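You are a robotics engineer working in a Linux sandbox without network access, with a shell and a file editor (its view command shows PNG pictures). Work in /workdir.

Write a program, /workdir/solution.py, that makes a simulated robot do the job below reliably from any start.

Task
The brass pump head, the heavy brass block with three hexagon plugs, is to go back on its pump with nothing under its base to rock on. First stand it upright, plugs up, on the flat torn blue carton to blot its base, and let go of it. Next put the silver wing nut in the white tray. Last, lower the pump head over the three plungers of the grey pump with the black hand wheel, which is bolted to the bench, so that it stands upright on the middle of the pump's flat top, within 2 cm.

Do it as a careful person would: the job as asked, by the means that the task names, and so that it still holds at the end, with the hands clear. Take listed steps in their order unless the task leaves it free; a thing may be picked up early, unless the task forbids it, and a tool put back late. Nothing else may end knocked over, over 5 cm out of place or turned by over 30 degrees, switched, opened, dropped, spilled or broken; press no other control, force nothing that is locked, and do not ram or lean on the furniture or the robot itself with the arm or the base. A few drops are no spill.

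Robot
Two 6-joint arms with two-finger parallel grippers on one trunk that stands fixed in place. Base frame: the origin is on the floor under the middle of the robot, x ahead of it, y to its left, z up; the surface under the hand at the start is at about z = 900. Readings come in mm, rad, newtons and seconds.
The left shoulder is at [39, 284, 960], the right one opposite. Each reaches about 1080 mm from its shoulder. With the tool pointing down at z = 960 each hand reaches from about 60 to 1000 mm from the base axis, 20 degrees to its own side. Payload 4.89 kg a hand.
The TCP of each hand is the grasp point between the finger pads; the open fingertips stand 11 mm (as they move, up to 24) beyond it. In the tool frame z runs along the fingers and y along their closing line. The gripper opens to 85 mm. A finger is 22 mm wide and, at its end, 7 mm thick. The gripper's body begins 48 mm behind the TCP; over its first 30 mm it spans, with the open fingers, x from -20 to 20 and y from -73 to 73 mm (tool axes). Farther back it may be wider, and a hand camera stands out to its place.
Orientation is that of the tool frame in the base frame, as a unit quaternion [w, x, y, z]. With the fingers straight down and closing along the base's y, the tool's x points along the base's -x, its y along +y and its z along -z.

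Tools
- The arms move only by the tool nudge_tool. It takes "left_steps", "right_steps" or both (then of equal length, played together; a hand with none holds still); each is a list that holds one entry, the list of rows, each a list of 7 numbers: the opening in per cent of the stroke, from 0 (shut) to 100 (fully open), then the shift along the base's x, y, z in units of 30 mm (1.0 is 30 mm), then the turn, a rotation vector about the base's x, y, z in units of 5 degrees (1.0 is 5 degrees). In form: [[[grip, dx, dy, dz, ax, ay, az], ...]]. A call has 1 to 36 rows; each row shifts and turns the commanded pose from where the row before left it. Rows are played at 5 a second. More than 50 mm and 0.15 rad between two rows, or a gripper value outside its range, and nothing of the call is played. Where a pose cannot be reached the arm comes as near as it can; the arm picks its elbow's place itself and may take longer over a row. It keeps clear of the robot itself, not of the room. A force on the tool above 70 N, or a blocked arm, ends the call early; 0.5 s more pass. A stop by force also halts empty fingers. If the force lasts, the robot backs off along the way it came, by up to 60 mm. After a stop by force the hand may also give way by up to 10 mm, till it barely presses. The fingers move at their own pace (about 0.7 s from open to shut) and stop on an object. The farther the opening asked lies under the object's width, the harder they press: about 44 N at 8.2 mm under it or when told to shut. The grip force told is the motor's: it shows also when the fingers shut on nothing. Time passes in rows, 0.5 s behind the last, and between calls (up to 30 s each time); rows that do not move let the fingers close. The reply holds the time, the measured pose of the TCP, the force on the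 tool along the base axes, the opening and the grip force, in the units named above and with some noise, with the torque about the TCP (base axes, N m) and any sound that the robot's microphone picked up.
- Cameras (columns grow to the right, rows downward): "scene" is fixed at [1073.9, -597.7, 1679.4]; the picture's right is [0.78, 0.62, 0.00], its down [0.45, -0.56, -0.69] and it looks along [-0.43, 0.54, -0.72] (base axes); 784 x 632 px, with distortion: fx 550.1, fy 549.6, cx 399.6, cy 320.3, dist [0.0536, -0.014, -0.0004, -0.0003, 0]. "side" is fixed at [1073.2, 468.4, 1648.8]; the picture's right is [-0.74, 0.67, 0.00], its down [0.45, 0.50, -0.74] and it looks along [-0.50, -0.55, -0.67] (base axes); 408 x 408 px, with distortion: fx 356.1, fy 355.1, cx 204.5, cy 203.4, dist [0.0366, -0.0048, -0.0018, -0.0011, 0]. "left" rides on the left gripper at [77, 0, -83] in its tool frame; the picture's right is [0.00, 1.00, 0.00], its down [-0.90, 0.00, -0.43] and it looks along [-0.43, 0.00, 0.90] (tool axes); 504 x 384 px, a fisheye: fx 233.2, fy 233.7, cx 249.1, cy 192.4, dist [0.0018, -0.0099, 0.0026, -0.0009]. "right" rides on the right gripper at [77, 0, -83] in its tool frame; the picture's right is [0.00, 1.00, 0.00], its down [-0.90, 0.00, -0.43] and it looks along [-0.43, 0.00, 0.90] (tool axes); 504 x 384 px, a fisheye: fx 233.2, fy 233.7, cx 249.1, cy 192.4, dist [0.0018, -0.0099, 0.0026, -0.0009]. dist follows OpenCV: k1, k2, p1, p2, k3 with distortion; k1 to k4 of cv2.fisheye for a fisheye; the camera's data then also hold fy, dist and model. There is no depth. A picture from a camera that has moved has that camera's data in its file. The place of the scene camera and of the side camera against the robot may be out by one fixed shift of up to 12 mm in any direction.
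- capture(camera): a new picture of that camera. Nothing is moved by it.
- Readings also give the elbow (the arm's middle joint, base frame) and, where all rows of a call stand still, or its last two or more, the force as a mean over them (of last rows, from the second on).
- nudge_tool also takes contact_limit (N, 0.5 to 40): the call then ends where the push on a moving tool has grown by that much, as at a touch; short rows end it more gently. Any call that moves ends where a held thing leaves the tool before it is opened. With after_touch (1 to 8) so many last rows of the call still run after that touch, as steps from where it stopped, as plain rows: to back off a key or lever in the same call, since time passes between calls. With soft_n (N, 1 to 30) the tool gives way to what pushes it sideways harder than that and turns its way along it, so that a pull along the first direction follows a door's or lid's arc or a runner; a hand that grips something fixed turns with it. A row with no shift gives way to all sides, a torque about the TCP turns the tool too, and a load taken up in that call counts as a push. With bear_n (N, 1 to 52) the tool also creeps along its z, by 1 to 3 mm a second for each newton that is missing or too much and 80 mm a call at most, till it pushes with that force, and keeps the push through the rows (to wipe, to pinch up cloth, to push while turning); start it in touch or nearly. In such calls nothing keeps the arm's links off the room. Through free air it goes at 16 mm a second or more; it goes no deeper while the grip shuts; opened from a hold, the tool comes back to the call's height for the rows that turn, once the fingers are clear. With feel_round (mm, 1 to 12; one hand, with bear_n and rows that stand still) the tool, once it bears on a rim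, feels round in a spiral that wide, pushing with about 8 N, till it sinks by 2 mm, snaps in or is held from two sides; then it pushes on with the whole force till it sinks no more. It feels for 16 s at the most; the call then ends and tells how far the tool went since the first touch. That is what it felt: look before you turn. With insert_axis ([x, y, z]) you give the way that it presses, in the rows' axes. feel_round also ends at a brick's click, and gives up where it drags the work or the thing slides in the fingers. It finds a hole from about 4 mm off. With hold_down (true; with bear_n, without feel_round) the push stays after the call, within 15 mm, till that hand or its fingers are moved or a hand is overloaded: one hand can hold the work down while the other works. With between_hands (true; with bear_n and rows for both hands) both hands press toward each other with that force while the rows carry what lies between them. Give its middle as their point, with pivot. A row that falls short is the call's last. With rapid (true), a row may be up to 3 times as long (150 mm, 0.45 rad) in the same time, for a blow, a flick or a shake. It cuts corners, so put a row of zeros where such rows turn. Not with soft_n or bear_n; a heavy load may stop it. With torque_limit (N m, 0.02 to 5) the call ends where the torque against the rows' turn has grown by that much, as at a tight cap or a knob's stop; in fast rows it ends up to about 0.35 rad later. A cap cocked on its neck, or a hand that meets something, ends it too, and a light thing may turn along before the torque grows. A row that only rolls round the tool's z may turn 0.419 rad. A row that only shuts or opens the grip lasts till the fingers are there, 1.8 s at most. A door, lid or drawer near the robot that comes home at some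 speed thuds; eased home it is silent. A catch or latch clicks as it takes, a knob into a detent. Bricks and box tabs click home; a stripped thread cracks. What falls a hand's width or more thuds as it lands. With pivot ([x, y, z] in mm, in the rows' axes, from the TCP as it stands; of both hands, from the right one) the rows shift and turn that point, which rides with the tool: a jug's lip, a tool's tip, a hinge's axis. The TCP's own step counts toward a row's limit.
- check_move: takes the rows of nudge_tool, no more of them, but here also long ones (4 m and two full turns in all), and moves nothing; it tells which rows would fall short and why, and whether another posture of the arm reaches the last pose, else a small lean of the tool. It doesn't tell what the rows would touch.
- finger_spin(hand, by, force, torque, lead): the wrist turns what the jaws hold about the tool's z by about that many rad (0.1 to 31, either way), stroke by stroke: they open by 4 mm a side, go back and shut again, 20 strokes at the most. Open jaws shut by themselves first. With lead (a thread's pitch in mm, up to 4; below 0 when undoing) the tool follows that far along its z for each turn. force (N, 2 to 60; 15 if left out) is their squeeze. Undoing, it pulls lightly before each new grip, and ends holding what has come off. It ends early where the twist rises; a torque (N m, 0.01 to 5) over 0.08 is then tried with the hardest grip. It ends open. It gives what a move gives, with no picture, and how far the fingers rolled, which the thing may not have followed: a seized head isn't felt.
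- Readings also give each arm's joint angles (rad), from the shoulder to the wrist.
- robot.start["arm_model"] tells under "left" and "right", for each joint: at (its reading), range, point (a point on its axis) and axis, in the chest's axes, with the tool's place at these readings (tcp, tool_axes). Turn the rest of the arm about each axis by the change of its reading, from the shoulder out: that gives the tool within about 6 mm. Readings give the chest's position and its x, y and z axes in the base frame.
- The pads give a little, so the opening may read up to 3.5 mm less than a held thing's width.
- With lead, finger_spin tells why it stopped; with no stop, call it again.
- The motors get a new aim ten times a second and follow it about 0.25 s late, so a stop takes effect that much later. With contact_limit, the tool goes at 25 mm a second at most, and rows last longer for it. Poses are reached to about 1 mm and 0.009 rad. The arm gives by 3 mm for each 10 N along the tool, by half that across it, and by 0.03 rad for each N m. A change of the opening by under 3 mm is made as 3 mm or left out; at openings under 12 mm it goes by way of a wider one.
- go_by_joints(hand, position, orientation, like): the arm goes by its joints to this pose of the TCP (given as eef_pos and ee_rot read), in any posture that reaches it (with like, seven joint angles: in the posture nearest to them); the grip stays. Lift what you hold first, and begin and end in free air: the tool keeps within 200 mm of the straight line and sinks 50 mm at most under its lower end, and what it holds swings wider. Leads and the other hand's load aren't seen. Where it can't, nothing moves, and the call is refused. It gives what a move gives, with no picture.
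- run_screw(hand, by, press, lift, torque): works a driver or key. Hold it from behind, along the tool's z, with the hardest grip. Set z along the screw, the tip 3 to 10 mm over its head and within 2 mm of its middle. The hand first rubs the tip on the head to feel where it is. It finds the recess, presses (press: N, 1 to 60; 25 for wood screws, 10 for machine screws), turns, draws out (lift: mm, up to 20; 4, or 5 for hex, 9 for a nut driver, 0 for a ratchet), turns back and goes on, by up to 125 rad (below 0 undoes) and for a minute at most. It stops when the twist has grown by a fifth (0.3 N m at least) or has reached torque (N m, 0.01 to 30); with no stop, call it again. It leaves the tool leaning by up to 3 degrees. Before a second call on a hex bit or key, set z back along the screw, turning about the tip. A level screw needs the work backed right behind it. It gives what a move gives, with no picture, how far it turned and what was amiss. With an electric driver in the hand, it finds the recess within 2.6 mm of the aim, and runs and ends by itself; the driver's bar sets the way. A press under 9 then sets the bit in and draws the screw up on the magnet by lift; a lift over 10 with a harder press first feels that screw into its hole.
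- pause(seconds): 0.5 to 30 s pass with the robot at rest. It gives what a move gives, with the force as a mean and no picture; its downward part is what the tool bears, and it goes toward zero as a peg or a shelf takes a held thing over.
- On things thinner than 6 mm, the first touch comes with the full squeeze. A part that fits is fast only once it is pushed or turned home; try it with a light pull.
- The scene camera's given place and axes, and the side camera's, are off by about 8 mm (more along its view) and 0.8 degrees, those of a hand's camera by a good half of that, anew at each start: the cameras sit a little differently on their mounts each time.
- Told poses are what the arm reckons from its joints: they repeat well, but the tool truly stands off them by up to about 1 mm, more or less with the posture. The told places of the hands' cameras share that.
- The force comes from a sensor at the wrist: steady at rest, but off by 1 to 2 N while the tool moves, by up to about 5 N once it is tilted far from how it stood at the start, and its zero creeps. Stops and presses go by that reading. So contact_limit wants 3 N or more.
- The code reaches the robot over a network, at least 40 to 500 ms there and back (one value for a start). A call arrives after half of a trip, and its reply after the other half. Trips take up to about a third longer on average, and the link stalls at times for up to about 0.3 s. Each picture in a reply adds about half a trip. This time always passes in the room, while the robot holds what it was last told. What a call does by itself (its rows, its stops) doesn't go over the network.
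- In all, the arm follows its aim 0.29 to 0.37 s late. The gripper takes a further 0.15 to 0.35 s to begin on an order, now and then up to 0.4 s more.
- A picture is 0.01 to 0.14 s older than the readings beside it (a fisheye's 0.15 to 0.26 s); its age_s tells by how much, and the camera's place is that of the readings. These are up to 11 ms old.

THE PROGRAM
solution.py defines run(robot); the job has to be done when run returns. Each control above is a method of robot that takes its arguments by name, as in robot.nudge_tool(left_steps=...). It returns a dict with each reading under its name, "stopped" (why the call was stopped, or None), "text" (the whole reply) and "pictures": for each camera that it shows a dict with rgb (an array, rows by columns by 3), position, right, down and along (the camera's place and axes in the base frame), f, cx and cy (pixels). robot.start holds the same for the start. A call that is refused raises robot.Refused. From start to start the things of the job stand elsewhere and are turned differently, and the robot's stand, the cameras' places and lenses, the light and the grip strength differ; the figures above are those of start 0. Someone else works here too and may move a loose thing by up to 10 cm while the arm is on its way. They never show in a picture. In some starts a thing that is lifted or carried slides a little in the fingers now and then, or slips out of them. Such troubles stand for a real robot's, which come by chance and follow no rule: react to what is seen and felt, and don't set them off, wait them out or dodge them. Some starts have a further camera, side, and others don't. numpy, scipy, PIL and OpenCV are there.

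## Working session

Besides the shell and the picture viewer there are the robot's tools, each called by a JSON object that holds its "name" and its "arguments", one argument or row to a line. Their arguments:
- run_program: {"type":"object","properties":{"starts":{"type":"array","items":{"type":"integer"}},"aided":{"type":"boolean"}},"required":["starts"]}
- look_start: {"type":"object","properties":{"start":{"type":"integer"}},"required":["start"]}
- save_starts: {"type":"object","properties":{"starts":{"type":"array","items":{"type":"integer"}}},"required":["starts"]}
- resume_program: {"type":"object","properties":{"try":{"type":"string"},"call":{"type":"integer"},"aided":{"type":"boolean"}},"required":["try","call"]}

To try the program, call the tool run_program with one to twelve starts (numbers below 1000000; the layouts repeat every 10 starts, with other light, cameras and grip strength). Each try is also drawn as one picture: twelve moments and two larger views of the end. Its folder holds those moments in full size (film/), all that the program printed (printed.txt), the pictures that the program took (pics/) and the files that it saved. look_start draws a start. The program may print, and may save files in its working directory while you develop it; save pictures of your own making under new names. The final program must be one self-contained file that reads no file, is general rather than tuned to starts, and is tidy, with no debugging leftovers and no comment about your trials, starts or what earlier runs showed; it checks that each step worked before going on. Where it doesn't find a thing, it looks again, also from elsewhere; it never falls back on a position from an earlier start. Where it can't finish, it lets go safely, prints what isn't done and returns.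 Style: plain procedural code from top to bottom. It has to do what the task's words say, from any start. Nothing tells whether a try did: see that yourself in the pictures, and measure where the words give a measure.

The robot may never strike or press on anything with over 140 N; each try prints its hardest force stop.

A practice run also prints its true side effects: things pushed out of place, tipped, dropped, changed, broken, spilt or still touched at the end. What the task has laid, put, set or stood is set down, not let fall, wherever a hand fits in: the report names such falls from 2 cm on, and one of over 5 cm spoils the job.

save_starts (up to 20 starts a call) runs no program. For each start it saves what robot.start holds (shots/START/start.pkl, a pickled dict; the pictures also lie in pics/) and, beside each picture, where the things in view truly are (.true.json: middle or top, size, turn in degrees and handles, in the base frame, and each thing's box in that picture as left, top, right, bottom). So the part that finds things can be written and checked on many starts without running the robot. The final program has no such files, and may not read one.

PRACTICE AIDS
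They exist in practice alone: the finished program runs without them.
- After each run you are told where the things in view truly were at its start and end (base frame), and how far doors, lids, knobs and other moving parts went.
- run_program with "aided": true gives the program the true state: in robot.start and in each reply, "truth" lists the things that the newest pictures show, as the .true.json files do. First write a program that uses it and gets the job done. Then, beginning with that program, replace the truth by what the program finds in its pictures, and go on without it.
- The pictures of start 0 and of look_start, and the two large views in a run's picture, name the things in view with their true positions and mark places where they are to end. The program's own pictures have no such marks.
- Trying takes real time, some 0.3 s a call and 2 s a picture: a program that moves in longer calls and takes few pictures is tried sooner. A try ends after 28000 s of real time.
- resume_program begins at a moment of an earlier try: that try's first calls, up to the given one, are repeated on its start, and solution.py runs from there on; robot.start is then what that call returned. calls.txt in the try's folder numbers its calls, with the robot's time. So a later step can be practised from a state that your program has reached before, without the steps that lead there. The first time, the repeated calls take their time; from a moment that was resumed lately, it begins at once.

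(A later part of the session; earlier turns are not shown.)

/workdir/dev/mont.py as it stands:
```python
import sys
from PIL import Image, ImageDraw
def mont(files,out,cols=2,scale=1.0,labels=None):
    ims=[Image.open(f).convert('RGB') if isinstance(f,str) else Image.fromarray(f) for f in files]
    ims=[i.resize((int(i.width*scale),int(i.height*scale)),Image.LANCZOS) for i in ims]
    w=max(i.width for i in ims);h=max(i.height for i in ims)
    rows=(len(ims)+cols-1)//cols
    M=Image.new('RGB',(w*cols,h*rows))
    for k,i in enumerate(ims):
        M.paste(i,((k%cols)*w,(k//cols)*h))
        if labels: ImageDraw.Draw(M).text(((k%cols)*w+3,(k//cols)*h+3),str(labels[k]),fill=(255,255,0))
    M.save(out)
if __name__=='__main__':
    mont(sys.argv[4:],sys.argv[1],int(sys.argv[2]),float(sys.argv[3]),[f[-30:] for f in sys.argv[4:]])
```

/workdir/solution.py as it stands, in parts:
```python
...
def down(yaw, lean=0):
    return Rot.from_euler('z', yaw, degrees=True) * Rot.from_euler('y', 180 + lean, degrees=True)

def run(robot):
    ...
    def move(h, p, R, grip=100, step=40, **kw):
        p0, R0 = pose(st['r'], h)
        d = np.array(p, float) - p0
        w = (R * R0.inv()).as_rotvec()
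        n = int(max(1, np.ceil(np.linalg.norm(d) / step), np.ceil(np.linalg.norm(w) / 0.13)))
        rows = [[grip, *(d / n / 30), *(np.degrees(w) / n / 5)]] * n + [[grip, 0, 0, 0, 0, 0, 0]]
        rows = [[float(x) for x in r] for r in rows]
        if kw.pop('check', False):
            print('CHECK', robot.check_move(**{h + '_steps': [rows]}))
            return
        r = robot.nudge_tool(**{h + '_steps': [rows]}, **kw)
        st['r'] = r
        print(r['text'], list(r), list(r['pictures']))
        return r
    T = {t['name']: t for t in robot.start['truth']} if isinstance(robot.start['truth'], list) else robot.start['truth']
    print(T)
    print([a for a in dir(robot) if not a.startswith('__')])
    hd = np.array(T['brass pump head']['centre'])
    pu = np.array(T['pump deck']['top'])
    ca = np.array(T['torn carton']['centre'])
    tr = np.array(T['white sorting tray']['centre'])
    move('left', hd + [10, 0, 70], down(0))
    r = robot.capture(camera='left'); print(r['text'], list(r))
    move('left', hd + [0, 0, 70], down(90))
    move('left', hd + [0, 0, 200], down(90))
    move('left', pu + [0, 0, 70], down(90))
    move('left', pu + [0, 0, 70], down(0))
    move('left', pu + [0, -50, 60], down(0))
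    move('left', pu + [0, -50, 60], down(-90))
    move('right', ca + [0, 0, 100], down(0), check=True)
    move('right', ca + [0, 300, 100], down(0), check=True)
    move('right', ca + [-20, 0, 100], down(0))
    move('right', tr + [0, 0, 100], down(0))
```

```bash
cd /workdir; ls -R runs/002_start0 | head -50; cat runs/002_start0/calls.txt | cut -c1-250; grep -n "CHECK" runs/002_start0/printed.txt | cut -c1-900; sed -n 2p runs/002_start0/printed.txt; sed -n 3,45p runs/002_start0/printed.txt | cut -c1-300
```

```text
runs/002_start0:
calls.txt
film
film.png
pics
printed.txt
solution.py

runs/002_start0/film:
00_0s.png
01_0s.png
02_6s.png
03_6s.png
04_14s.png
05_14s.png
06_20s.png
07_20s.png
08_27s.png
09_27s.png
10_27s.png
11_27s.png

runs/002_start0/pics:
000_left.json
000_left.png
000_right.json
000_right.png
000_scene.json
000_scene.png
000_side.json
000_side.png
002_left.json
002_left.png
1 2.6 s nudge_tool
2 2.8 s capture
3 6.5 s nudge_tool
4 8.3 s nudge_tool
5 10.8 s nudge_tool
6 14.4 s nudge_tool
7 15.9 s nudge_tool
8 19.6 s nudge_tool
9 19.7 s check_move
10 19.9 s check_move
11 22.9 s nudge_tool
12 26.5 s nudge_tool
144:CHECK {'stopped': None, 'text': 'every row is in reach', 'every row is in reach': '', 'truth': [{'name': 'brass pump head', 'centre': [550.0, 150.0, 924.0], 'size': [132.0, 58.0, 48.0], 'yaw': -90.0, 'tilt': 0, 'foot_top_z': [900.0, 948.0]}, {'name': 'torn carton', 'centre': [860.0, -331.0, 908.0], 'size': [78.0, 116.0, 15.0], 'yaw': -4.0, 'tilt': 1, 'foot_top_z': [900.0, 915.0]}, {'name': 'wing nut', 'centre': [799.0, 107.0, 992.0], 'size': [38.0, 12.0, 19.0], 'yaw': -90.0, 'tilt': 0, 'foot_top_z': [982.0, 1001.0]}, {'name': 'white sorting tray', 'centre': [425.0, -48.0, 909.0], 'size': [110.0, 80.0, 18.0], 'yaw': -169.0, 'tilt': 0, 'foot_top_z':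 [900.0, 918.0]}, {'name': 'pump deck', 'top': [790.0, 160.0, 982.0], 'size': [132.0, 60.0], 'yaw': -90.0}, {'name': 'worn oil seal', 'centre': [790.0, 130.0, 984.0], 'size': [20.0, 20.0, 5.0], 'yaw': 10.0, 'tilt': 0, 'foot_top_z': [982.0, 9
145:CHECK {'stopped': None, 'text': 'right hand would fall short: row 12 (row 12: joint 3 at its end (1 is at the shoulder); short by 18.0 mm and 0.0 rad; no clear posture reaches the last pose from here; it does with the tool turned by [0.367, -0.367, 0.0] rad about the base axes)', 'right hand would fall short': 'row 12 (row 12: joint 3 at its end (1 is at the shoulder); short by 18.0 mm and 0.0 rad; no clear posture reaches the last pose from here; it does with the tool turned by [0.367, -0.367, 0.0] rad about the base axes)', 'truth': [{'name': 'brass pump head', 'centre': [550.0, 150.0, 924.0], 'size': [132.0, 58.0, 48.0], 'yaw': -90.0, 'tilt': 0, 'foot_top_z': [900.0, 948.0]}, {'name': 'torn carton', 'centre': [860.0, -331.0, 908.0], 'size': [78.0, 116.0, 15.0], 'yaw': -4.0, 'tilt': 1, 'foot_top_z': [900.0, 915.0]}, {'name': 'wing nut', 'centre': [799.0, 107.0, 992.0], 'size': [38.
['Refused', '_answer', '_n', 'start']
time: 2.6
left_eef_pos: [559.7, 150.4, 994.2]
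left_ee_rot: [0.0, 0.0, 1.0, 0.0]
left_contact_force: [0.1, 0.3, 0.2]
left_moment: [-0.06, 0.02, 0.0]
left_width: 85.3
left_finger_force: 0.0
left_joint angles: [0.257, 0.202, 0.0, 1.733, 1.936, 1.571, 0.255]
left_elbow: [141.0, 391.9, 1376.1]
right_eef_pos: [495.9, -261.1, 1194.9]
right_ee_rot: [-0.001, 0.0, 1.0, 0.0]
right_contact_force: [-0.1, 0.0, 0.0]
right_moment: [0.0, -0.01, 0.0]
right_width: 85.3
right_finger_force: 0.0
right_joint angles: [0.056, -0.103, 0.0, 1.534, 1.431, 1.571, 0.058]
right_elbow: [15.9, -415.1, 1383.1]
left joints allow a turn about the tool's z of: [3.316, -2.793]
chest position: [-0.1, 0.1, 960.0]
chest axes: [[1.0, -0.0001, 0.0001], [0.0001, 1.0, 0.0], [-0.0001, 0.0, 1.0]] ['stopped', 'text', 'time', 'left_eef_pos', 'left_ee_rot', 'left_contact_force', 'left_moment', 'left_width', 'left_finger_force', 'left_joint angles', 'left_elbow', 'right_eef_pos', 'right_ee_rot', 'right_contact_force', 
taken ['stopped', 'text', 'taken', 'truth', 'pictures']
time: 6.5
left_eef_pos: [550.9, 150.2, 994.0]
left_ee_rot: [0.001, -0.707, 0.707, 0.0]
left_contact_force: [0.9, 0.2, 0.0]
left_moment: [-0.02, 0.13, 0.01]
left_width: 85.3
left_finger_force: 0.0
left_joint angles: [0.262, 0.187, 0.0, 1.754, 1.939, 1.571, 1.833]
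left_elbow: [133.9, 392.9, 1378.2]
right_eef_pos: [496.0, -261.0, 1194.9]
right_ee_rot: [-0.001, 0.0, 1.0, 0.0]
right_contact_force: [-0.1, -0.1, -0.2]
right_moment: [0.0, -0.02, 0.0]
right_width: 85.3
right_finger_force: 0.0
right_joint angles: [0.056, -0.103, 0.0, 1.534, 1.431, 1.571, 0.058]
right_elbow: [15.9, -415.1, 1383.1]
left joints allow a turn about the tool's z of: [4.887, -1.222]
chest position: [-0.1, 0.1, 960.0]
chest axes: [[1.0, 0.0, 0.0], [0.0, 1.0, 0.0], [0.0, 0.0, 1.0]] ['stopped', 'text', 'time', 'left_eef_pos', 'left_ee_rot', 'left_contact_force', 'left_moment', 'left_width', 'left_finger_force', 'left_joint angles', 'left_elbow', 'right_eef_pos', 'right_ee_rot', 'right_contact_force', 'right_moment'
time: 8.3
left_eef_pos: [549.9, 150.3, 1124.2]
```

```bash
cd /workdir; python3 - <<'E'
s=open('solution.py').read()
s=s[:s.index("    print(T)")]
s=s.replace("print(r['text'], list(r), list(r['pictures']))","print(r[h+'_eef_pos'], r['stopped']); robot.capture(camera=h)")
s+='''    hd = np.array(T['brass pump head']['centre'])
    pu = np.array(T['pump deck']['top'])
    ca = np.array(T['torn carton']['centre'])
    tr = np.array(T['white sorting tray']['centre'])
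    move('left', hd + [45, 0, 70], down(0))
    move('left', hd + [0, 0, 70], down(0))
    move('left', hd + [-45, 0, 50], down(0))
    move('left', hd + [0, 0, 70], down(90))
    move('left', hd + [0, -60, 50], down(90))
    move('left', hd + [45, 0, 60], down(180))
    move('left', hd + [0, 0, 200], down(90))
    move('left', pu + [0, 0, 70], down(90))
    move('left', pu + [0, 0, 50], down(0))
    move('left', pu + [0, -50, 50], down(0))
    move('left', pu + [0, -50, 50], down(-90))
    move('right', ca + [-20, 0, 100], down(0))
    move('right', tr + [0, 0, 100], down(0))
'''
open('solution.py','w').write(s)
E
```

```text
(no output)
```

{"name": "run_program", "arguments": {
  "starts": [0],
  "aided": true
}}

```text
start 0: the program ran to its end; ended at 38 s after 26 calls; force stops 0; side effects: none; picture: runs/003_start0/film.png
truly, at the start (base frame, mm): brass pump head middle [550.0, 150.0, 924.0], turned -90.0 degrees; torn carton middle [860.0, -331.0, 908.0], turned -4.0 degrees; wing nut middle [799.0, 107.0, 992.0], turned -90.0 degrees; white sorting tray middle [425.0, -48.0, 909.0], turned -169.0 degrees; pump deck top [790.0, 160.0, 982.0], turned -90.0 degrees; valve plug middle [550.0, 180.0, 951.0], turned -90.0 degrees; valve plug middle [550.0, 150.0, 951.0], turned -90.0 degrees; water seal middle [680.0, -281.0, 902.0], turned 10.0 degrees; valve plug middle [550.0, 120.0, 951.0], turned -90.0 degrees; scuffed brass spacer middle [701.0, -250.0, 904.0], turned -70.0 degrees; water seal middle [699.0, -292.0, 902.0], turned -50.0 degrees; large o-ring middle [669.0, -136.0, 901.0], turned 20.0 degrees; oil seal middle [720.0, -223.0, 902.0], turned -90.0 degrees; clean brass spacer middle [728.0, -277.0, 904.0],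 turned -12.0 degrees; water seal middle [725.0, -303.0, 902.0], turned -90.0 degrees; large o-ring middle [677.0, -113.0, 902.0], turned -70.0 degrees
truly, at the end (base frame, mm): brass pump head middle [550.0, 150.0, 924.0], turned -90.0 degrees; torn carton middle [860.0, -331.0, 908.0], turned -4.0 degrees; wing nut middle [799.0, 107.0, 992.0], turned -90.0 degrees; white sorting tray middle [425.0, -48.0, 909.0], turned -169.0 degrees; pump deck top [790.0, 160.0, 982.0], turned -90.0 degrees; worn oil seal middle [790.0, 130.0, 984.0], turned 10.0 degrees; right pump plunger middle [790.0, 130.0, 984.0], slid to -3.5 (shut -4.0, open 4.0); middle pump plunger middle [790.0, 160.0, 991.0], slid to 3.5 (shut -4.0, open 4.0); worn oil seal middle [790.0, 160.0, 984.0], turned -40.0 degrees; left pump plunger middle [790.0, 190.0, 987.0], slid to -0.0 (shut -4.0, open 4.0); worn oil seal middle [790.0, 190.0, 984.0], turned -90.0 degrees; pump hand wheel middle [790.0, 246.0, 948.0], turned to 0.0 degrees (shut 0.0, open 360.0); hex key middle [680.0, 35.0, 902.0], turned -10.0 degrees; valve plug middle [550.0, 120.0, 951.0], turned -90.0 degrees; used check valve middle [962.0, 188.0, 910.0], turned -72.0 degrees; used check valve middle [992.0, 150.0, 910.0], turned 0.0 degrees
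truly, parts that move: middle pump plunger slides from -4 (shut) to 4 (open) mm: 3.5 at the start, 3.5 to 3.5 on the way, 3.5 at the end; right pump plunger slides from -4 (shut) to 4 (open) mm: -3.5 at the start, -3.5 to -3.5 on the way, -3.5 at the end; left pump plunger slides from -4 (shut) to 4 (open) mm: -0 at the start, -0 to -0 on the way, -0 at the end; pump hand wheel turns from 0 (shut) to 360 (open) degrees: 0 at the start, 0 to 0 on the way, 0 at the end; torn carton flap turns from 0 (shut) to 120 (open) degrees: 2.4 at the start, 2.4 to 2.4 on the way, 2.4 at the end
[594.5, 149.9, 993.9] None
[550.5, 150.1, 994.4] None
[504.9, 150.8, 973.6] None
[551.0, 149.3, 994.8] None
[549.5, 89.5, 973.8] None
[585.7, 138.6, 982.1] None
[550.2, 150.0, 1123.8] None
[789.9, 160.2, 1051.8] None
[789.7, 159.8, 1033.0] None
[789.7, 109.8, 1031.5] None
[789.8, 109.9, 1031.7] None
[839.7, -331.1, 1007.6] None
[425.3, -47.0, 1008.8] None
```

```bash
cd /workdir; P=runs/003_start0/pics; python3 dev/mont.py view/a.png 2 1.6 $P/{002,004,006,008,010,012}_left.png;  python3 dev/mont.py view/b.png 2 1.6 $P/{016,018,020,022}_left.png $P/{024,026}_right.png
```

```text
Traceback (most recent call last):
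  File "/workdir/dev/mont.py", line 14, in <module>
    mont(sys.argv[4:],sys.argv[1],int(sys.argv[2]),float(sys.argv[3]),[f[-30:] for f in sys.argv[4:]])
    ~~~~^^^^^^^^^^^^^^^^^^^^^^^^^^^^^^^^^^^^^^^^^^^^^^^^^^^^^^^^^^^^^^^^^^^^^^^^^^^^^^^^^^^^^^^^^^^^^^
  File "/workdir/dev/mont.py", line 4, in mont
    ims=[Image.open(f).convert('RGB') if isinstance(f,str) else Image.fromarray(f) for f in files]
         ~~~~~~~~~~^^^
FileNotFoundError: [Errno 2] No such file or directory: 'runs/003_start0/pics/006_left.png'
Traceback (most recent call last):
  File "/workdir/dev/mont.py", line 14, in <module>
    mont(sys.argv[4:],sys.argv[1],int(sys.argv[2]),float(sys.argv[3]),[f[-30:] for f in sys.argv[4:]])
    ~~~~^^^^^^^^^^^^^^^^^^^^^^^^^^^^^^^^^^^^^^^^^^^^^^^^^^^^^^^^^^^^^^^^^^^^^^^^^^^^^^^^^^^^^^^^^^^^^^
  File "/workdir/dev/mont.py", line 4, in mont
    ims=[Image.open(f).convert('RGB') if isinstance(f,str) else Image.fromarray(f) for f in files]
         ~~~~~~~~~~^^^
FileNotFoundError: [Errno 2] No such file or directory: 'runs/003_start0/pics/016_left.png'
```

View /workdir/view/a.png

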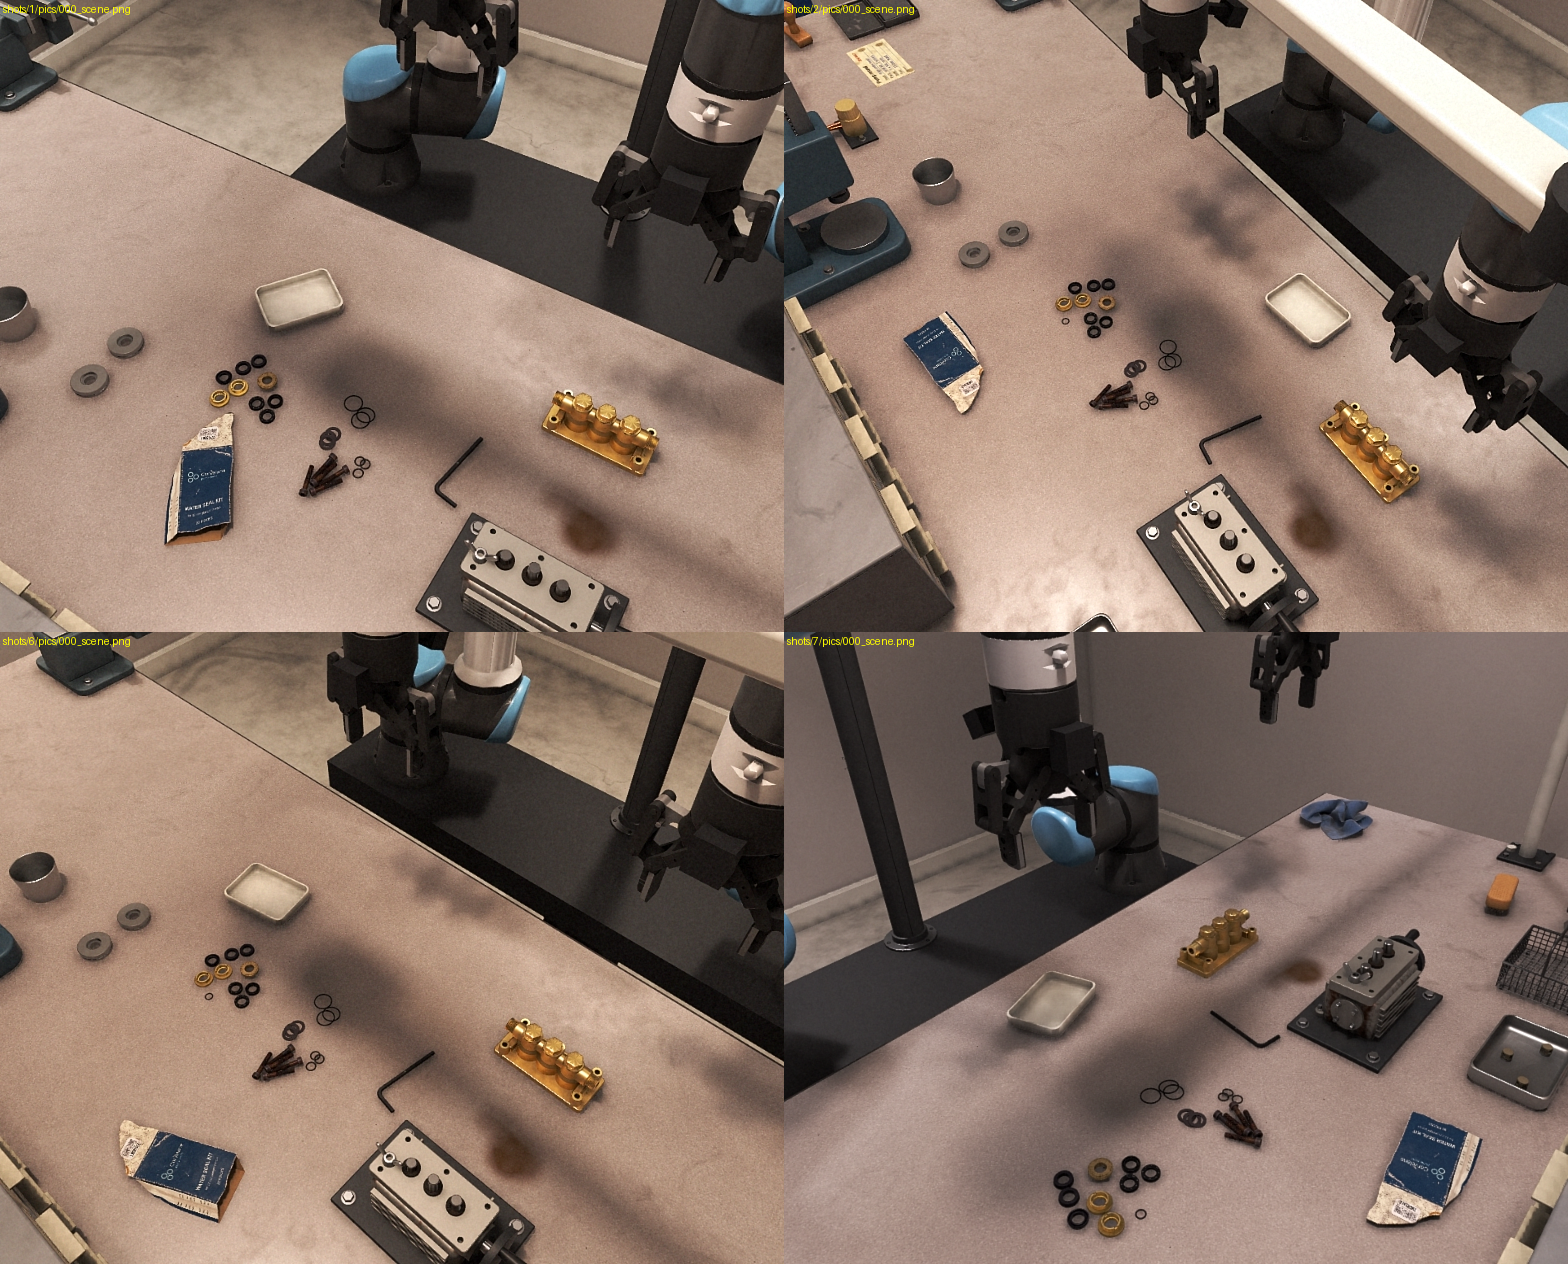

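View /workdir/view/b.png

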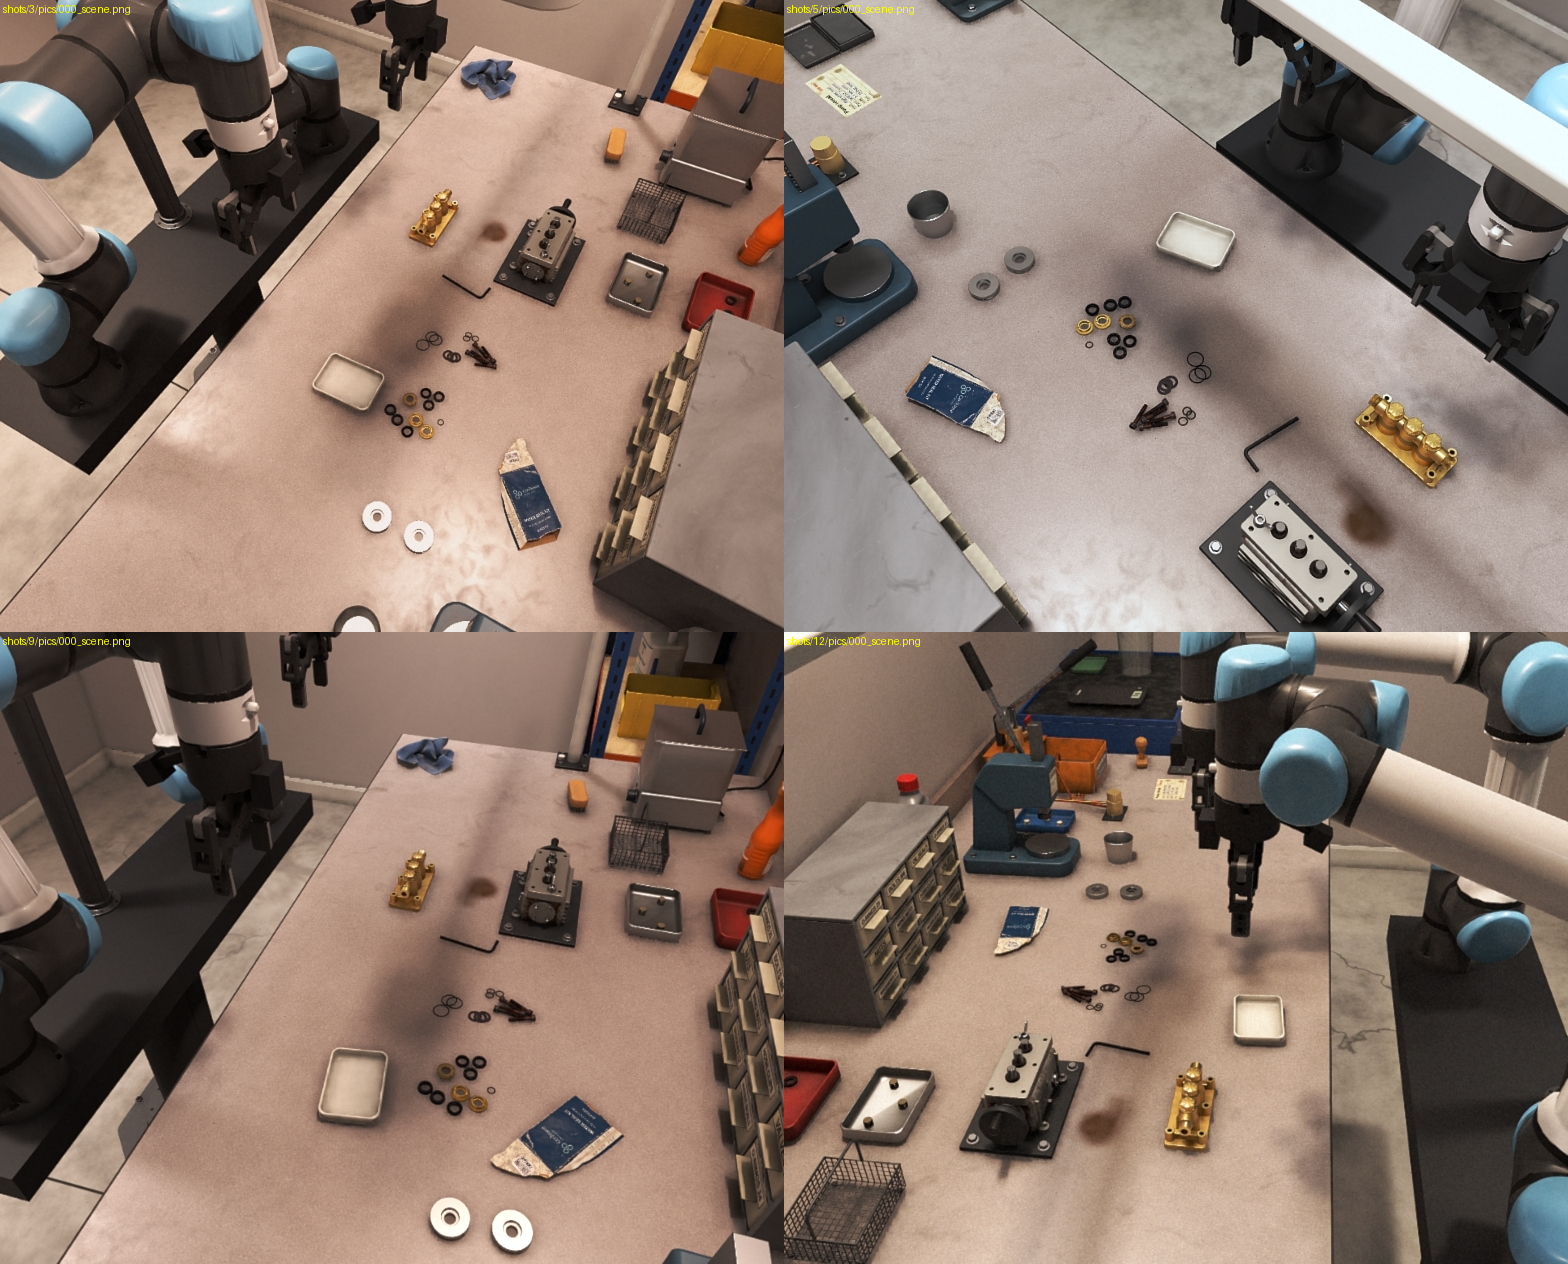

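```bash
cd /workdir; ls runs/003_start0/pics/*.png
```

```text
runs/003_start0/pics/000_left.png
runs/003_start0/pics/000_right.png
runs/003_start0/pics/000_scene.png
runs/003_start0/pics/000_side.png
runs/003_start0/pics/002_left.png
runs/003_start0/pics/004_left.png
runs/003_start0/pics/007_left.png
runs/003_start0/pics/009_left.png
runs/003_start0/pics/012_left.png
runs/003_start0/pics/014_left.png
runs/003_start0/pics/017_left.png
runs/003_start0/pics/019_left.png
runs/003_start0/pics/022_left.png
runs/003_start0/pics/024_left.png
runs/003_start0/pics/027_left.png
runs/003_start0/pics/029_right.png
runs/003_start0/pics/032_right.png
```

```bash
cd /workdir; P=runs/003_start0/pics; python3 dev/mont.py view/a.png 2 1.5 $P/{002,004,007,009,012,014}_left.png;  python3 dev/mont.py view/b.png 2 1.5 $P/{019,022,024,027}_left.png $P/{029,032}_right.png
```

```text
(no output)
```

View /workdir/view/a.png

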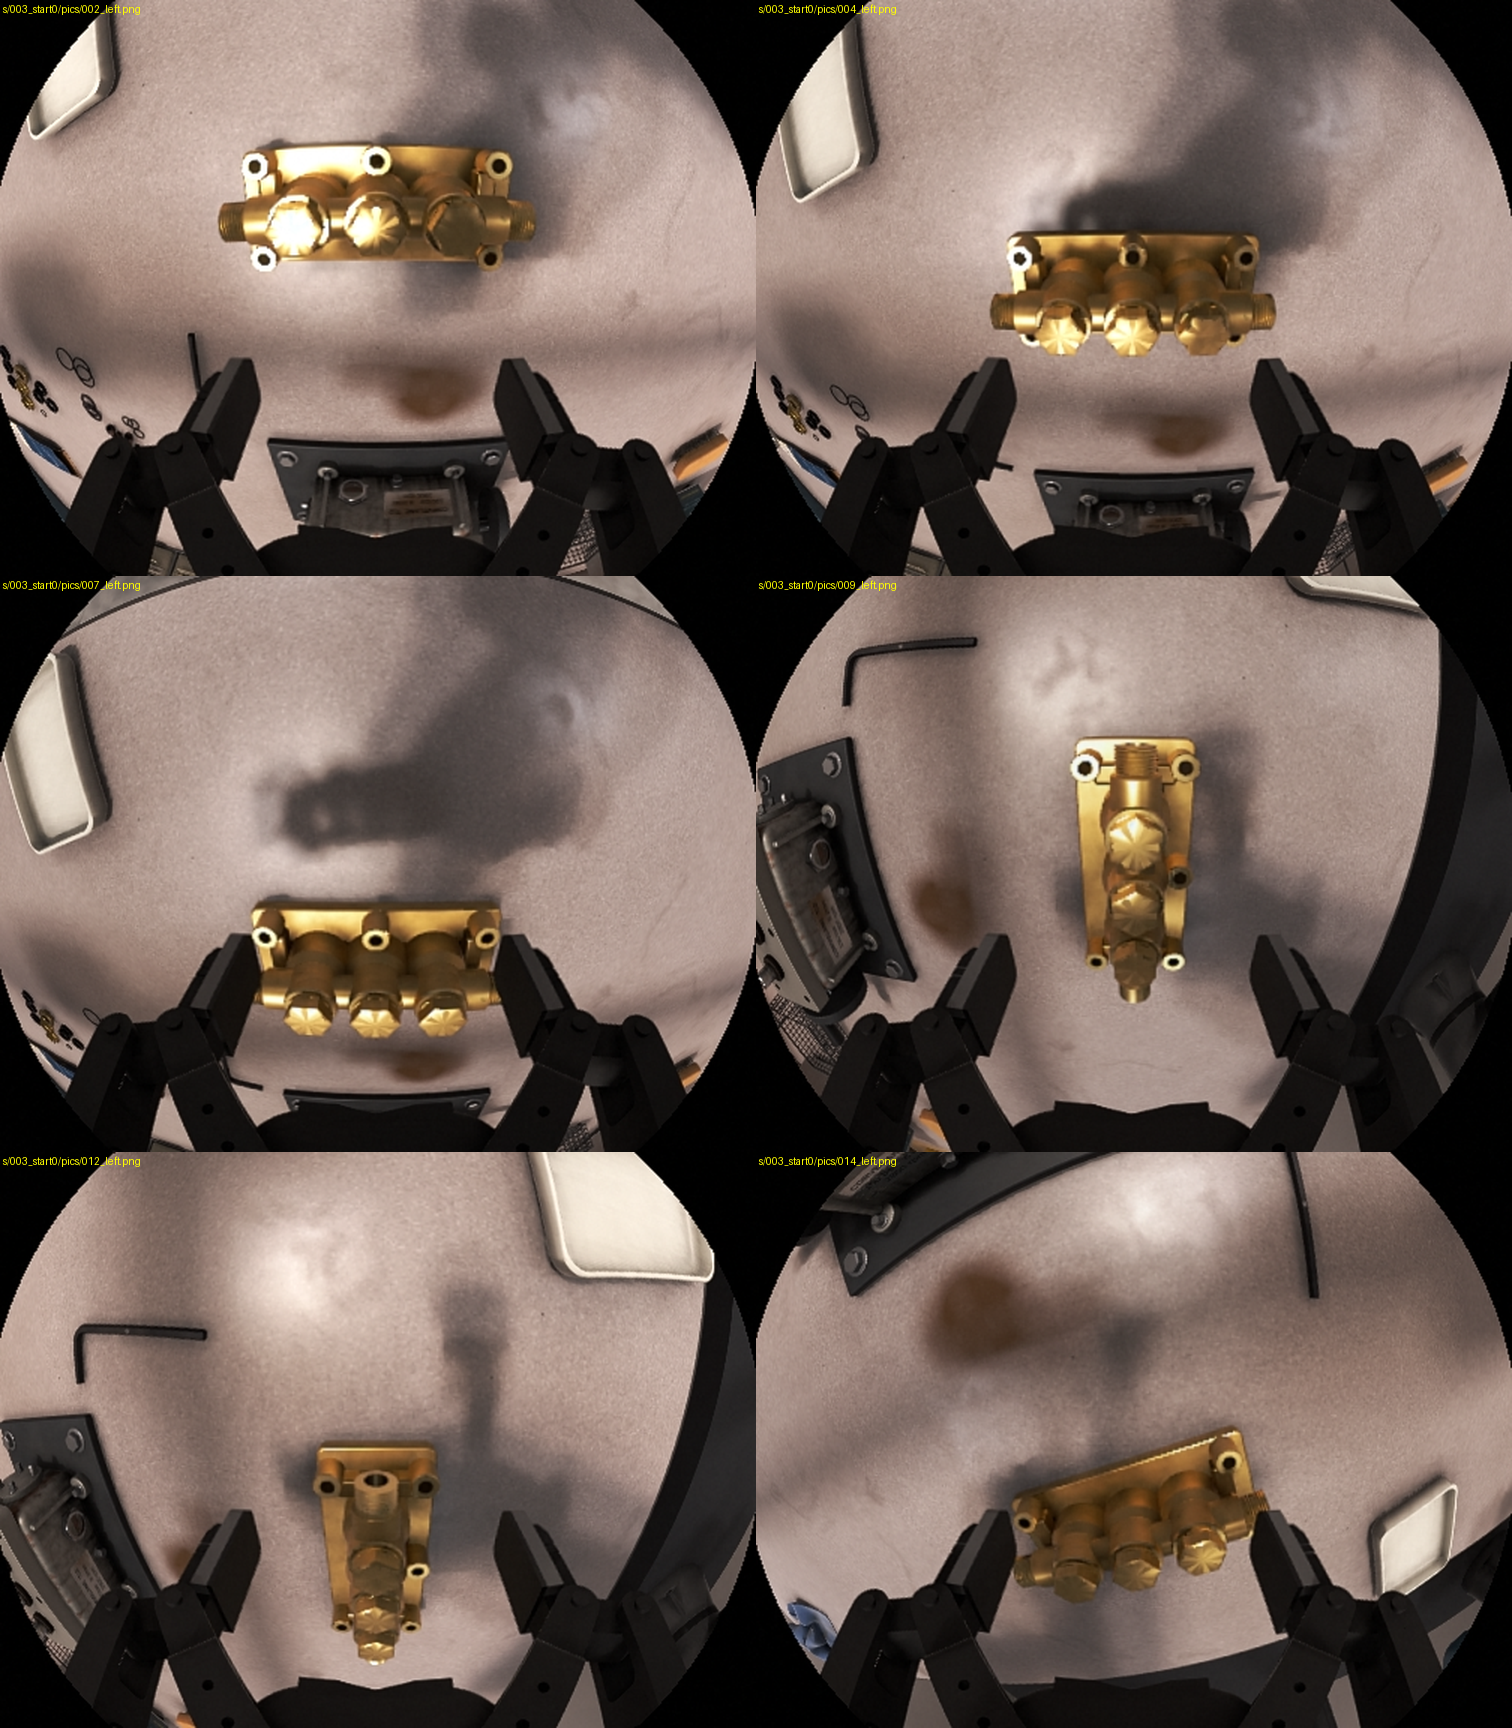

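View /workdir/view/b.png

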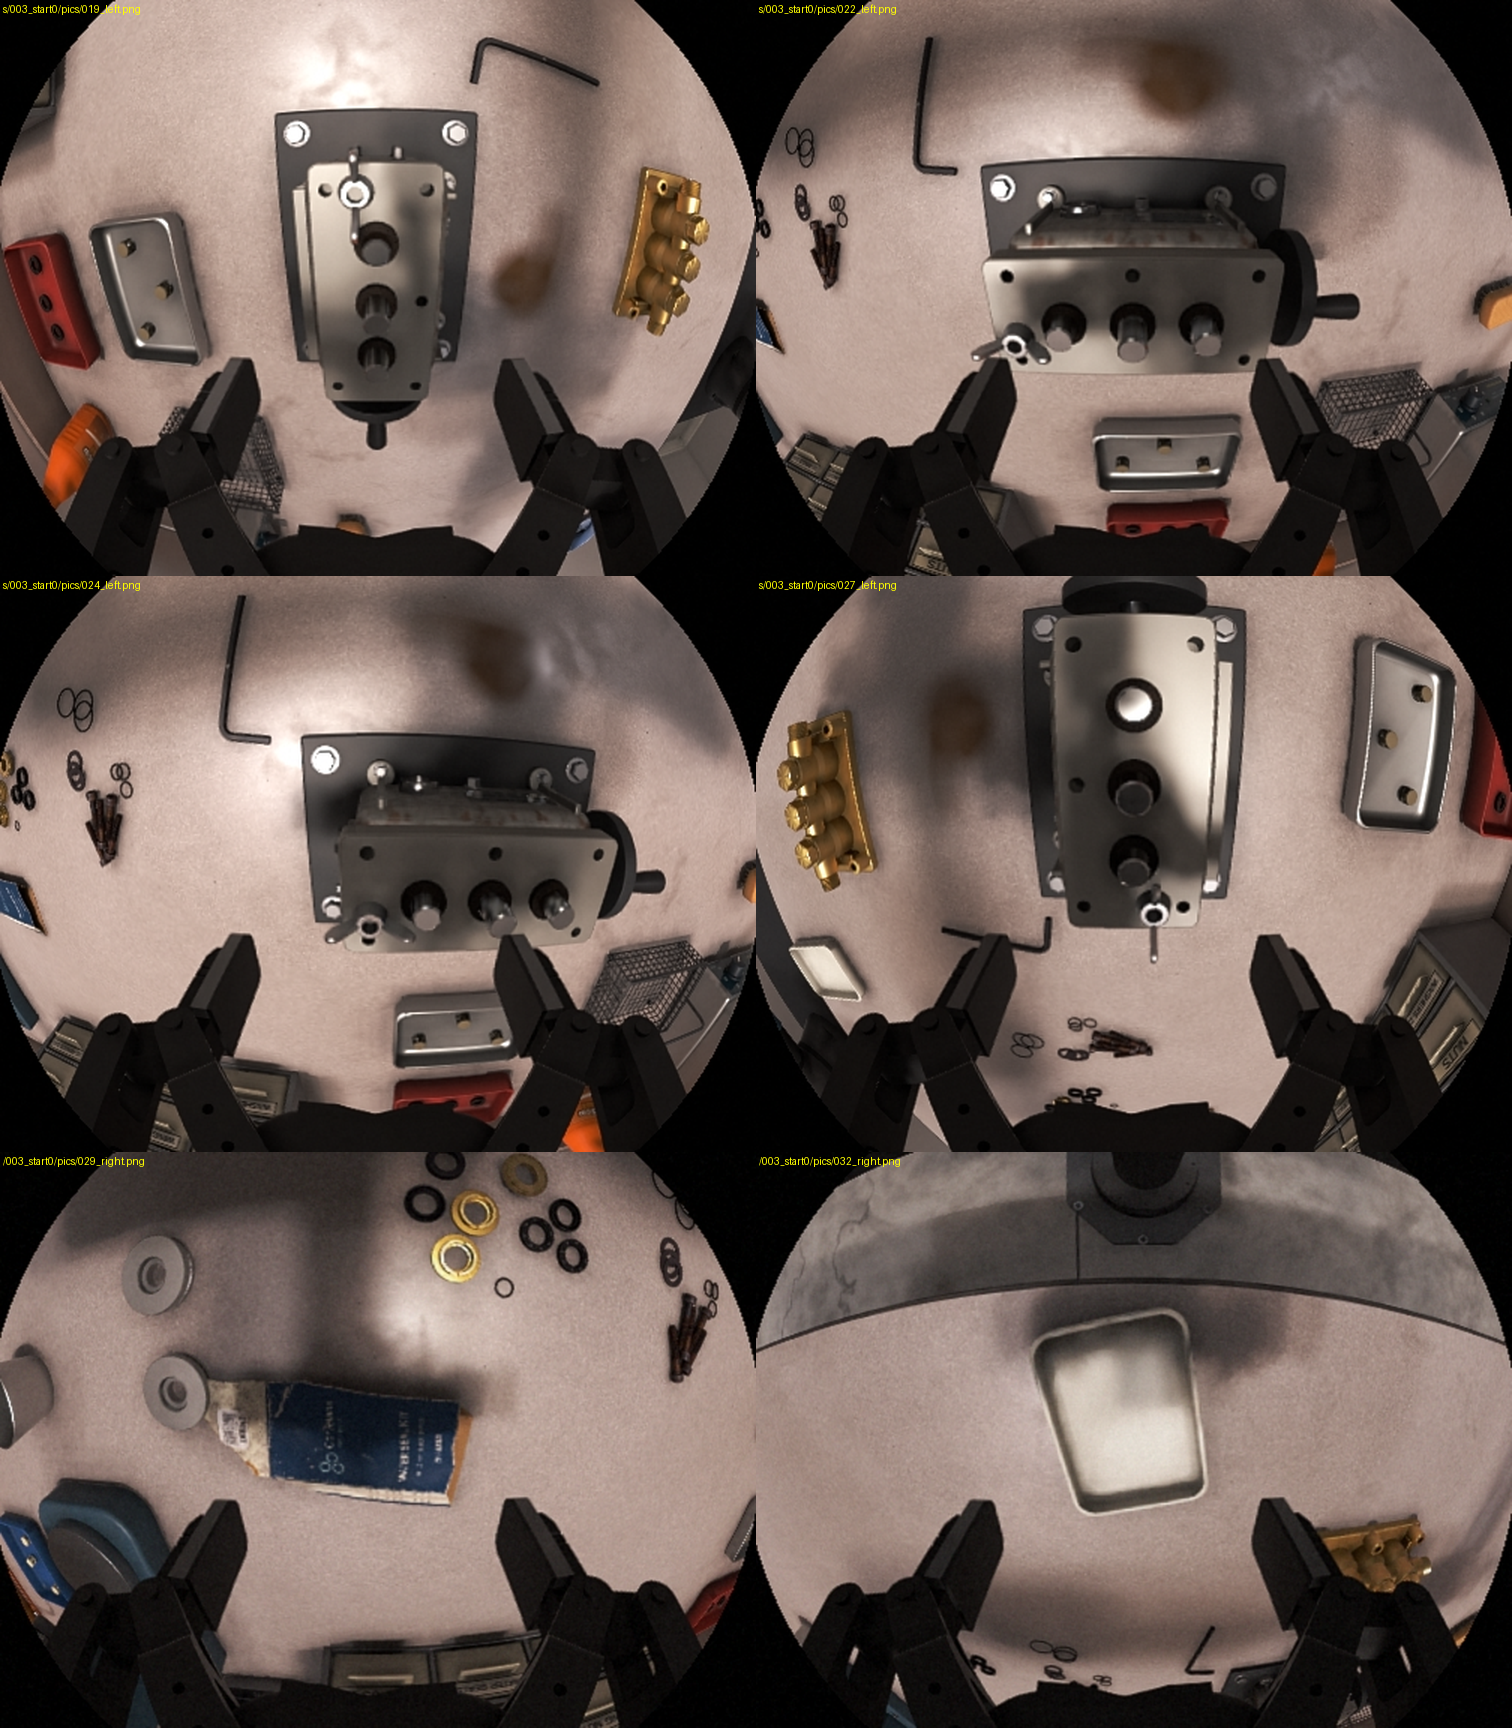

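```bash
cd /workdir; cat > dev/kin.py <<'E'
import numpy as np, pickle, json
from scipy.spatial.transform import Rotation as Rot
UP=np.array([0,0,1.])
def tool(yaw, lean=0):
    return (Rot.from_euler('z', yaw, degrees=True) * Rot.from_euler('y', 180 - lean, degrees=True)).as_matrix()
def arm(hand,p,R):
    s=1 if hand=='left' else -1
    base=np.array([60,420*s,960.])
    W=p-242*R[:,2]
    d=W-base
    r=np.hypot(d[0],d[1])
    az=np.arctan2(d[1],d[0])+s*np.arcsin(134/r)
    out=np.array([np.cos(az),np.sin(az),0]); a=np.array([-out[1],out[0],0])
    a5=np.cross(R[:,2],a); a5/=np.linalg.norm(a5)
    w1=W-100*a5+s*134*a
    D=np.linalg.norm(w1-base)
    return D,w1,a5
if __name__=='__main__':
    s=pickle.load(open('shots/0/start.pkl','rb'))
    print(arm('left',np.array(s['left_eef_pos']),tool(0)))
    print(arm('right',np.array(s['right_eef_pos']),tool(0)))
    print(arm('right',np.array([860,-31,1008.]),tool(0)))
    print(tool(90,30))
    for pu in [(690,110),(740,160),(790,110),(740,210),(790,160),(790,210)]:
        print(pu,[int(arm('right',np.array([*pu,982+45+40.]),tool(90,l))[0]) for l in range(0,50,5)],int(arm('left',np.array([*pu,982+45+40.]),tool(90,0))[0]))
    for i in range(10):
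        T={t['name']:t for t in json.load(open(f'shots/{i}/pics/000_scene.true.json'))['things']}
        c=T['torn carton'];p=np.array([*c['centre'][:2],915+45+20.])
        for h in ['left','right']:
            print(i,h,p,[min(int(arm(h,p,tool(c['yaw']+90+f,l))[0]) for f in (0,180)) for l in range(0,50,5)])
E
python3 dev/kin.py
```

```text
(np.float64(609.8043833307605), array([ 336.92178559,  377.04478383, 1501.6       ]), array([ 9.88182232e-01, -1.53283648e-01,  1.21017421e-16]))
(np.float64(588.2095238889568), array([ 403.76589615, -400.45920582, 1436.9       ]), array([9.98388323e-01, 5.67517050e-02, 1.22267306e-16]))
(np.float64(831.6144857810319), array([ 804.28288557, -188.64391254, 1250.        ]), array([9.54929021e-01, 2.96834237e-01, 1.16945077e-16]))
[[-1.04083409e-16 -1.00000000e+00  1.11022302e-16]
 [-8.66025404e-01  1.17961196e-16  5.00000000e-01]
 [-5.00000000e-01  0.00000000e+00 -8.66025404e-01]]
(690, 110) [793, 778, 764, 749, 734, 720, 705, 691, 678, 665] 684
(740, 160) [857, 843, 828, 813, 799, 784, 770, 756, 742, 730] 707
(790, 110) [865, 852, 839, 825, 812, 799, 786, 773, 761, 749] 765
(740, 210) [888, 873, 857, 842, 827, 811, 797, 782, 768, 756] 693
(790, 160) [893, 879, 865, 851, 837, 823, 809, 796, 783, 771] 749
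(790, 210) [923, 908, 893, 879, 864, 849, 835, 821, 808, 796] 735
0 left [ 860. -331.  980.] [1023, 1009, 994, 981, 967, 954, 941, 930, 919, 909]
0 right [ 860. -331.  980.] [741, 737, 734, 730, 727, 724, 721, 718, 716, 714]
1 left [ 771. -218.  980.] [885, 882, 879, 876, 873, 870, 867, 864, 862, 859]
1 right [ 771. -218.  980.] [679, 658, 638, 617, 597, 577, 558, 540, 524, 509]
2 left [ 882. -265.  980.] [996, 979, 963, 947, 931, 916, 901, 888, 875, 864]
2 right [ 882. -265.  980.] [771, 770, 770, 770, 769, 769, 769, 769, 770, 772]
3 left [ 899. -273.  980.] [1014, 991, 969, 948, 927, 907, 889, 872, 857, 844]
3 right [ 899. -273.  980.] [786, 772, 758, 745, 732, 720, 708, 697, 688, 680]
4 left [ 823. -300.  980.] [976, 954, 933, 912, 892, 874, 856, 840, 826, 814]
4 right [ 823. -300.  980.] [710, 691, 672, 654, 636, 619, 602, 588, 574, 563]
5 left [ 858. -383.  980.] [1057, 1036, 1015, 995, 975, 957, 939, 923, 909, 897]
5 right [ 858. -383.  980.] [735, 726, 718, 709, 701, 693, 685, 678, 672, 666]
6 left [892. -26. 980.] [874, 856, 838, 820, 802, 785, 769, 754, 740, 728]
6 right [892. -26. 980.] [852, 851, 850, 850, 849, 849, 848, 848, 847, 847]
7 left [859.  37. 980.] [818, 805, 792, 778, 765, 753, 740, 729, 717, 707]
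7 right [859.  37. 980.] [851, 844, 837, 831, 824, 817, 811, 805, 799, 793]
8 left [ 865. -219.  980.] [955, 935, 915, 895, 876, 857, 840, 824, 810, 797]
8 right [ 865. -219.  980.] [765, 759, 754, 749, 744, 740, 735, 731, 727, 723]
9 left [ 878. -352.  980.] [1049, 1047, 1044, 1042, 1039, 1037, 1034, 1032, 1031, 1029]
9 right [ 878. -352.  980.] [756, 741, 727, 712, 698, 684, 670, 657, 645, 633]
```

```bash
cd /workdir; cat > dev/lib.py <<'E'
import numpy as np, pickle, time
from scipy.spatial.transform import Rotation as Rot
np.set_printoptions(precision=2, suppress=True, linewidth=200)
S = {}
def pose(h):
    r = S['r']; q = r[h + '_ee_rot']
    return np.array(r[h + '_eef_pos'], float), Rot.from_quat([q[1], q[2], q[3], q[0]])
def tool(yaw, lean=0):
    return Rot.from_euler('z', yaw, degrees=True) * Rot.from_euler('y', 180 - lean, degrees=True)
def note(r, h, tag=''):
    S['r'] = r
    p, R = pose(h)
    print(tag, h, 't', r['time'], p, 'z', R.as_matrix()[:, 2].round(3), 'F', r[h + '_contact_force'], 'M', r[h + '_moment'], 'w', r[h + '_width'], r[h + '_finger_force'], r['stopped'])
def move(h, p, R=None, grip=None, step=40, rest=1, tag='', **kw):
    p0, R0 = pose(h)
    R = R0 if R is None else R
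    if grip is not None: S[h] = grip
    grip = S.get(h, 100)
    d = np.array(p, float) - p0
    w = (R * R0.inv()).as_rotvec()
    n = int(min(36 - rest, max(1, np.ceil(np.linalg.norm(d) / step), np.ceil(np.linalg.norm(w) / 0.12))))
    rows = [[grip, *(d / n / 30), *(np.degrees(w) / n / 5)]] * n + [[grip, 0, 0, 0, 0, 0, 0]] * rest
    rows = [[float(x) for x in r] for r in rows]
    r = S['robot'].nudge_tool(**{h + '_steps': [rows]}, **kw)
    note(r, h, tag)
    return r
def grip(h, g, n=4):
    S[h] = g
    r = S['robot'].nudge_tool(**{h + '_steps': [[[g, 0, 0, 0, 0, 0, 0]] * n]})
    note(r, h, 'grip')
def truth(r, *names):
    T = {t['name']: t for t in r['truth']}
    for n in names:
        if n in T: print('   TRUE', n, T[n].get('centre'), T[n].get('yaw'), T[n].get('tilt'), T[n].get('foot_top_z'))
    return T
def shot(cam, *names):
    r = S['robot'].capture(camera=cam)
    return truth(r, *names)
def begin(robot):
    S['robot'] = robot; S['r'] = robot.start
    return truth(robot.start)
H = 'brass pump head'; N = 'wing nut'; C = 'torn carton'; TR = 'white sorting tray'
E
cat > dev/e1.py <<'E'
def run(robot):
    T = begin(robot)
    hd = np.array(T[H]['centre']); pu = np.array(T['pump deck']['top']); ca = np.array(T[C]['centre']); tr = np.array(T[TR]['centre']); nu = np.array(T[N]['centre'])
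    move('left', [nu[0], nu[1], 1060], tool(90), grip=40)
    move('left', [nu[0], nu[1], 1010], step=15)
    shot('left')
    move('left', [nu[0], nu[1], 990], step=2, contact_limit=5, tag='touch')
    move('left', pose('left')[0] + [0, 0, 2])
    grip('left', 0)
    shot('left', N)
    move('left', [nu[0], nu[1], 1060], step=15)
    shot('left', N)
    move('left', [tr[0], tr[1], 1000])
    move('left', [tr[0], tr[1], 935], step=15)
    move('left', [tr[0], tr[1], 910], step=2, contact_limit=5, tag='touch')
    shot('left', N)
    grip('left', 35)
    move('left', [tr[0], tr[1], 1000], step=15)
    shot('left', N)
    move('left', [400, 500, 1200], tool(0))
    R = tool(90, 35)
    g = np.array([hd[0], hd[1], 943])
    move('right', g + [0, 0, 120], R)
    move('right', g + [0, 0, 50], R)
    shot('right', H)
    move('right', g, R, step=10, grip=70)
    shot('right', H)
    grip('right', 0)
    shot('right', H); shot('side')
    move('right', g + [0, 0, 30], R, step=6, rest=3)
    shot('right', H)
    note(robot.pause(seconds=3), 'right')
    shot('right', H)
    move('right', g + [0, 0, 125], R, step=15, rest=3)
    move('right', [pu[0], pu[1], 943 + 82 + 35], R, step=20, rest=3)
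    shot('right', H); shot('side'); shot('scene')
    move('right', [pu[0], pu[1], 943 + 82 - 5], R, step=2, rest=3, contact_limit=8)
    shot('right', H); shot('side'); shot('scene')
    grip('right', 70)
    shot('right', H)
    move('right', pose('right')[0] + [0, -40, 57], step=10)
    shot('right', H)
E
cat dev/lib.py dev/e1.py > solution.py
```

```text
(no output)
```

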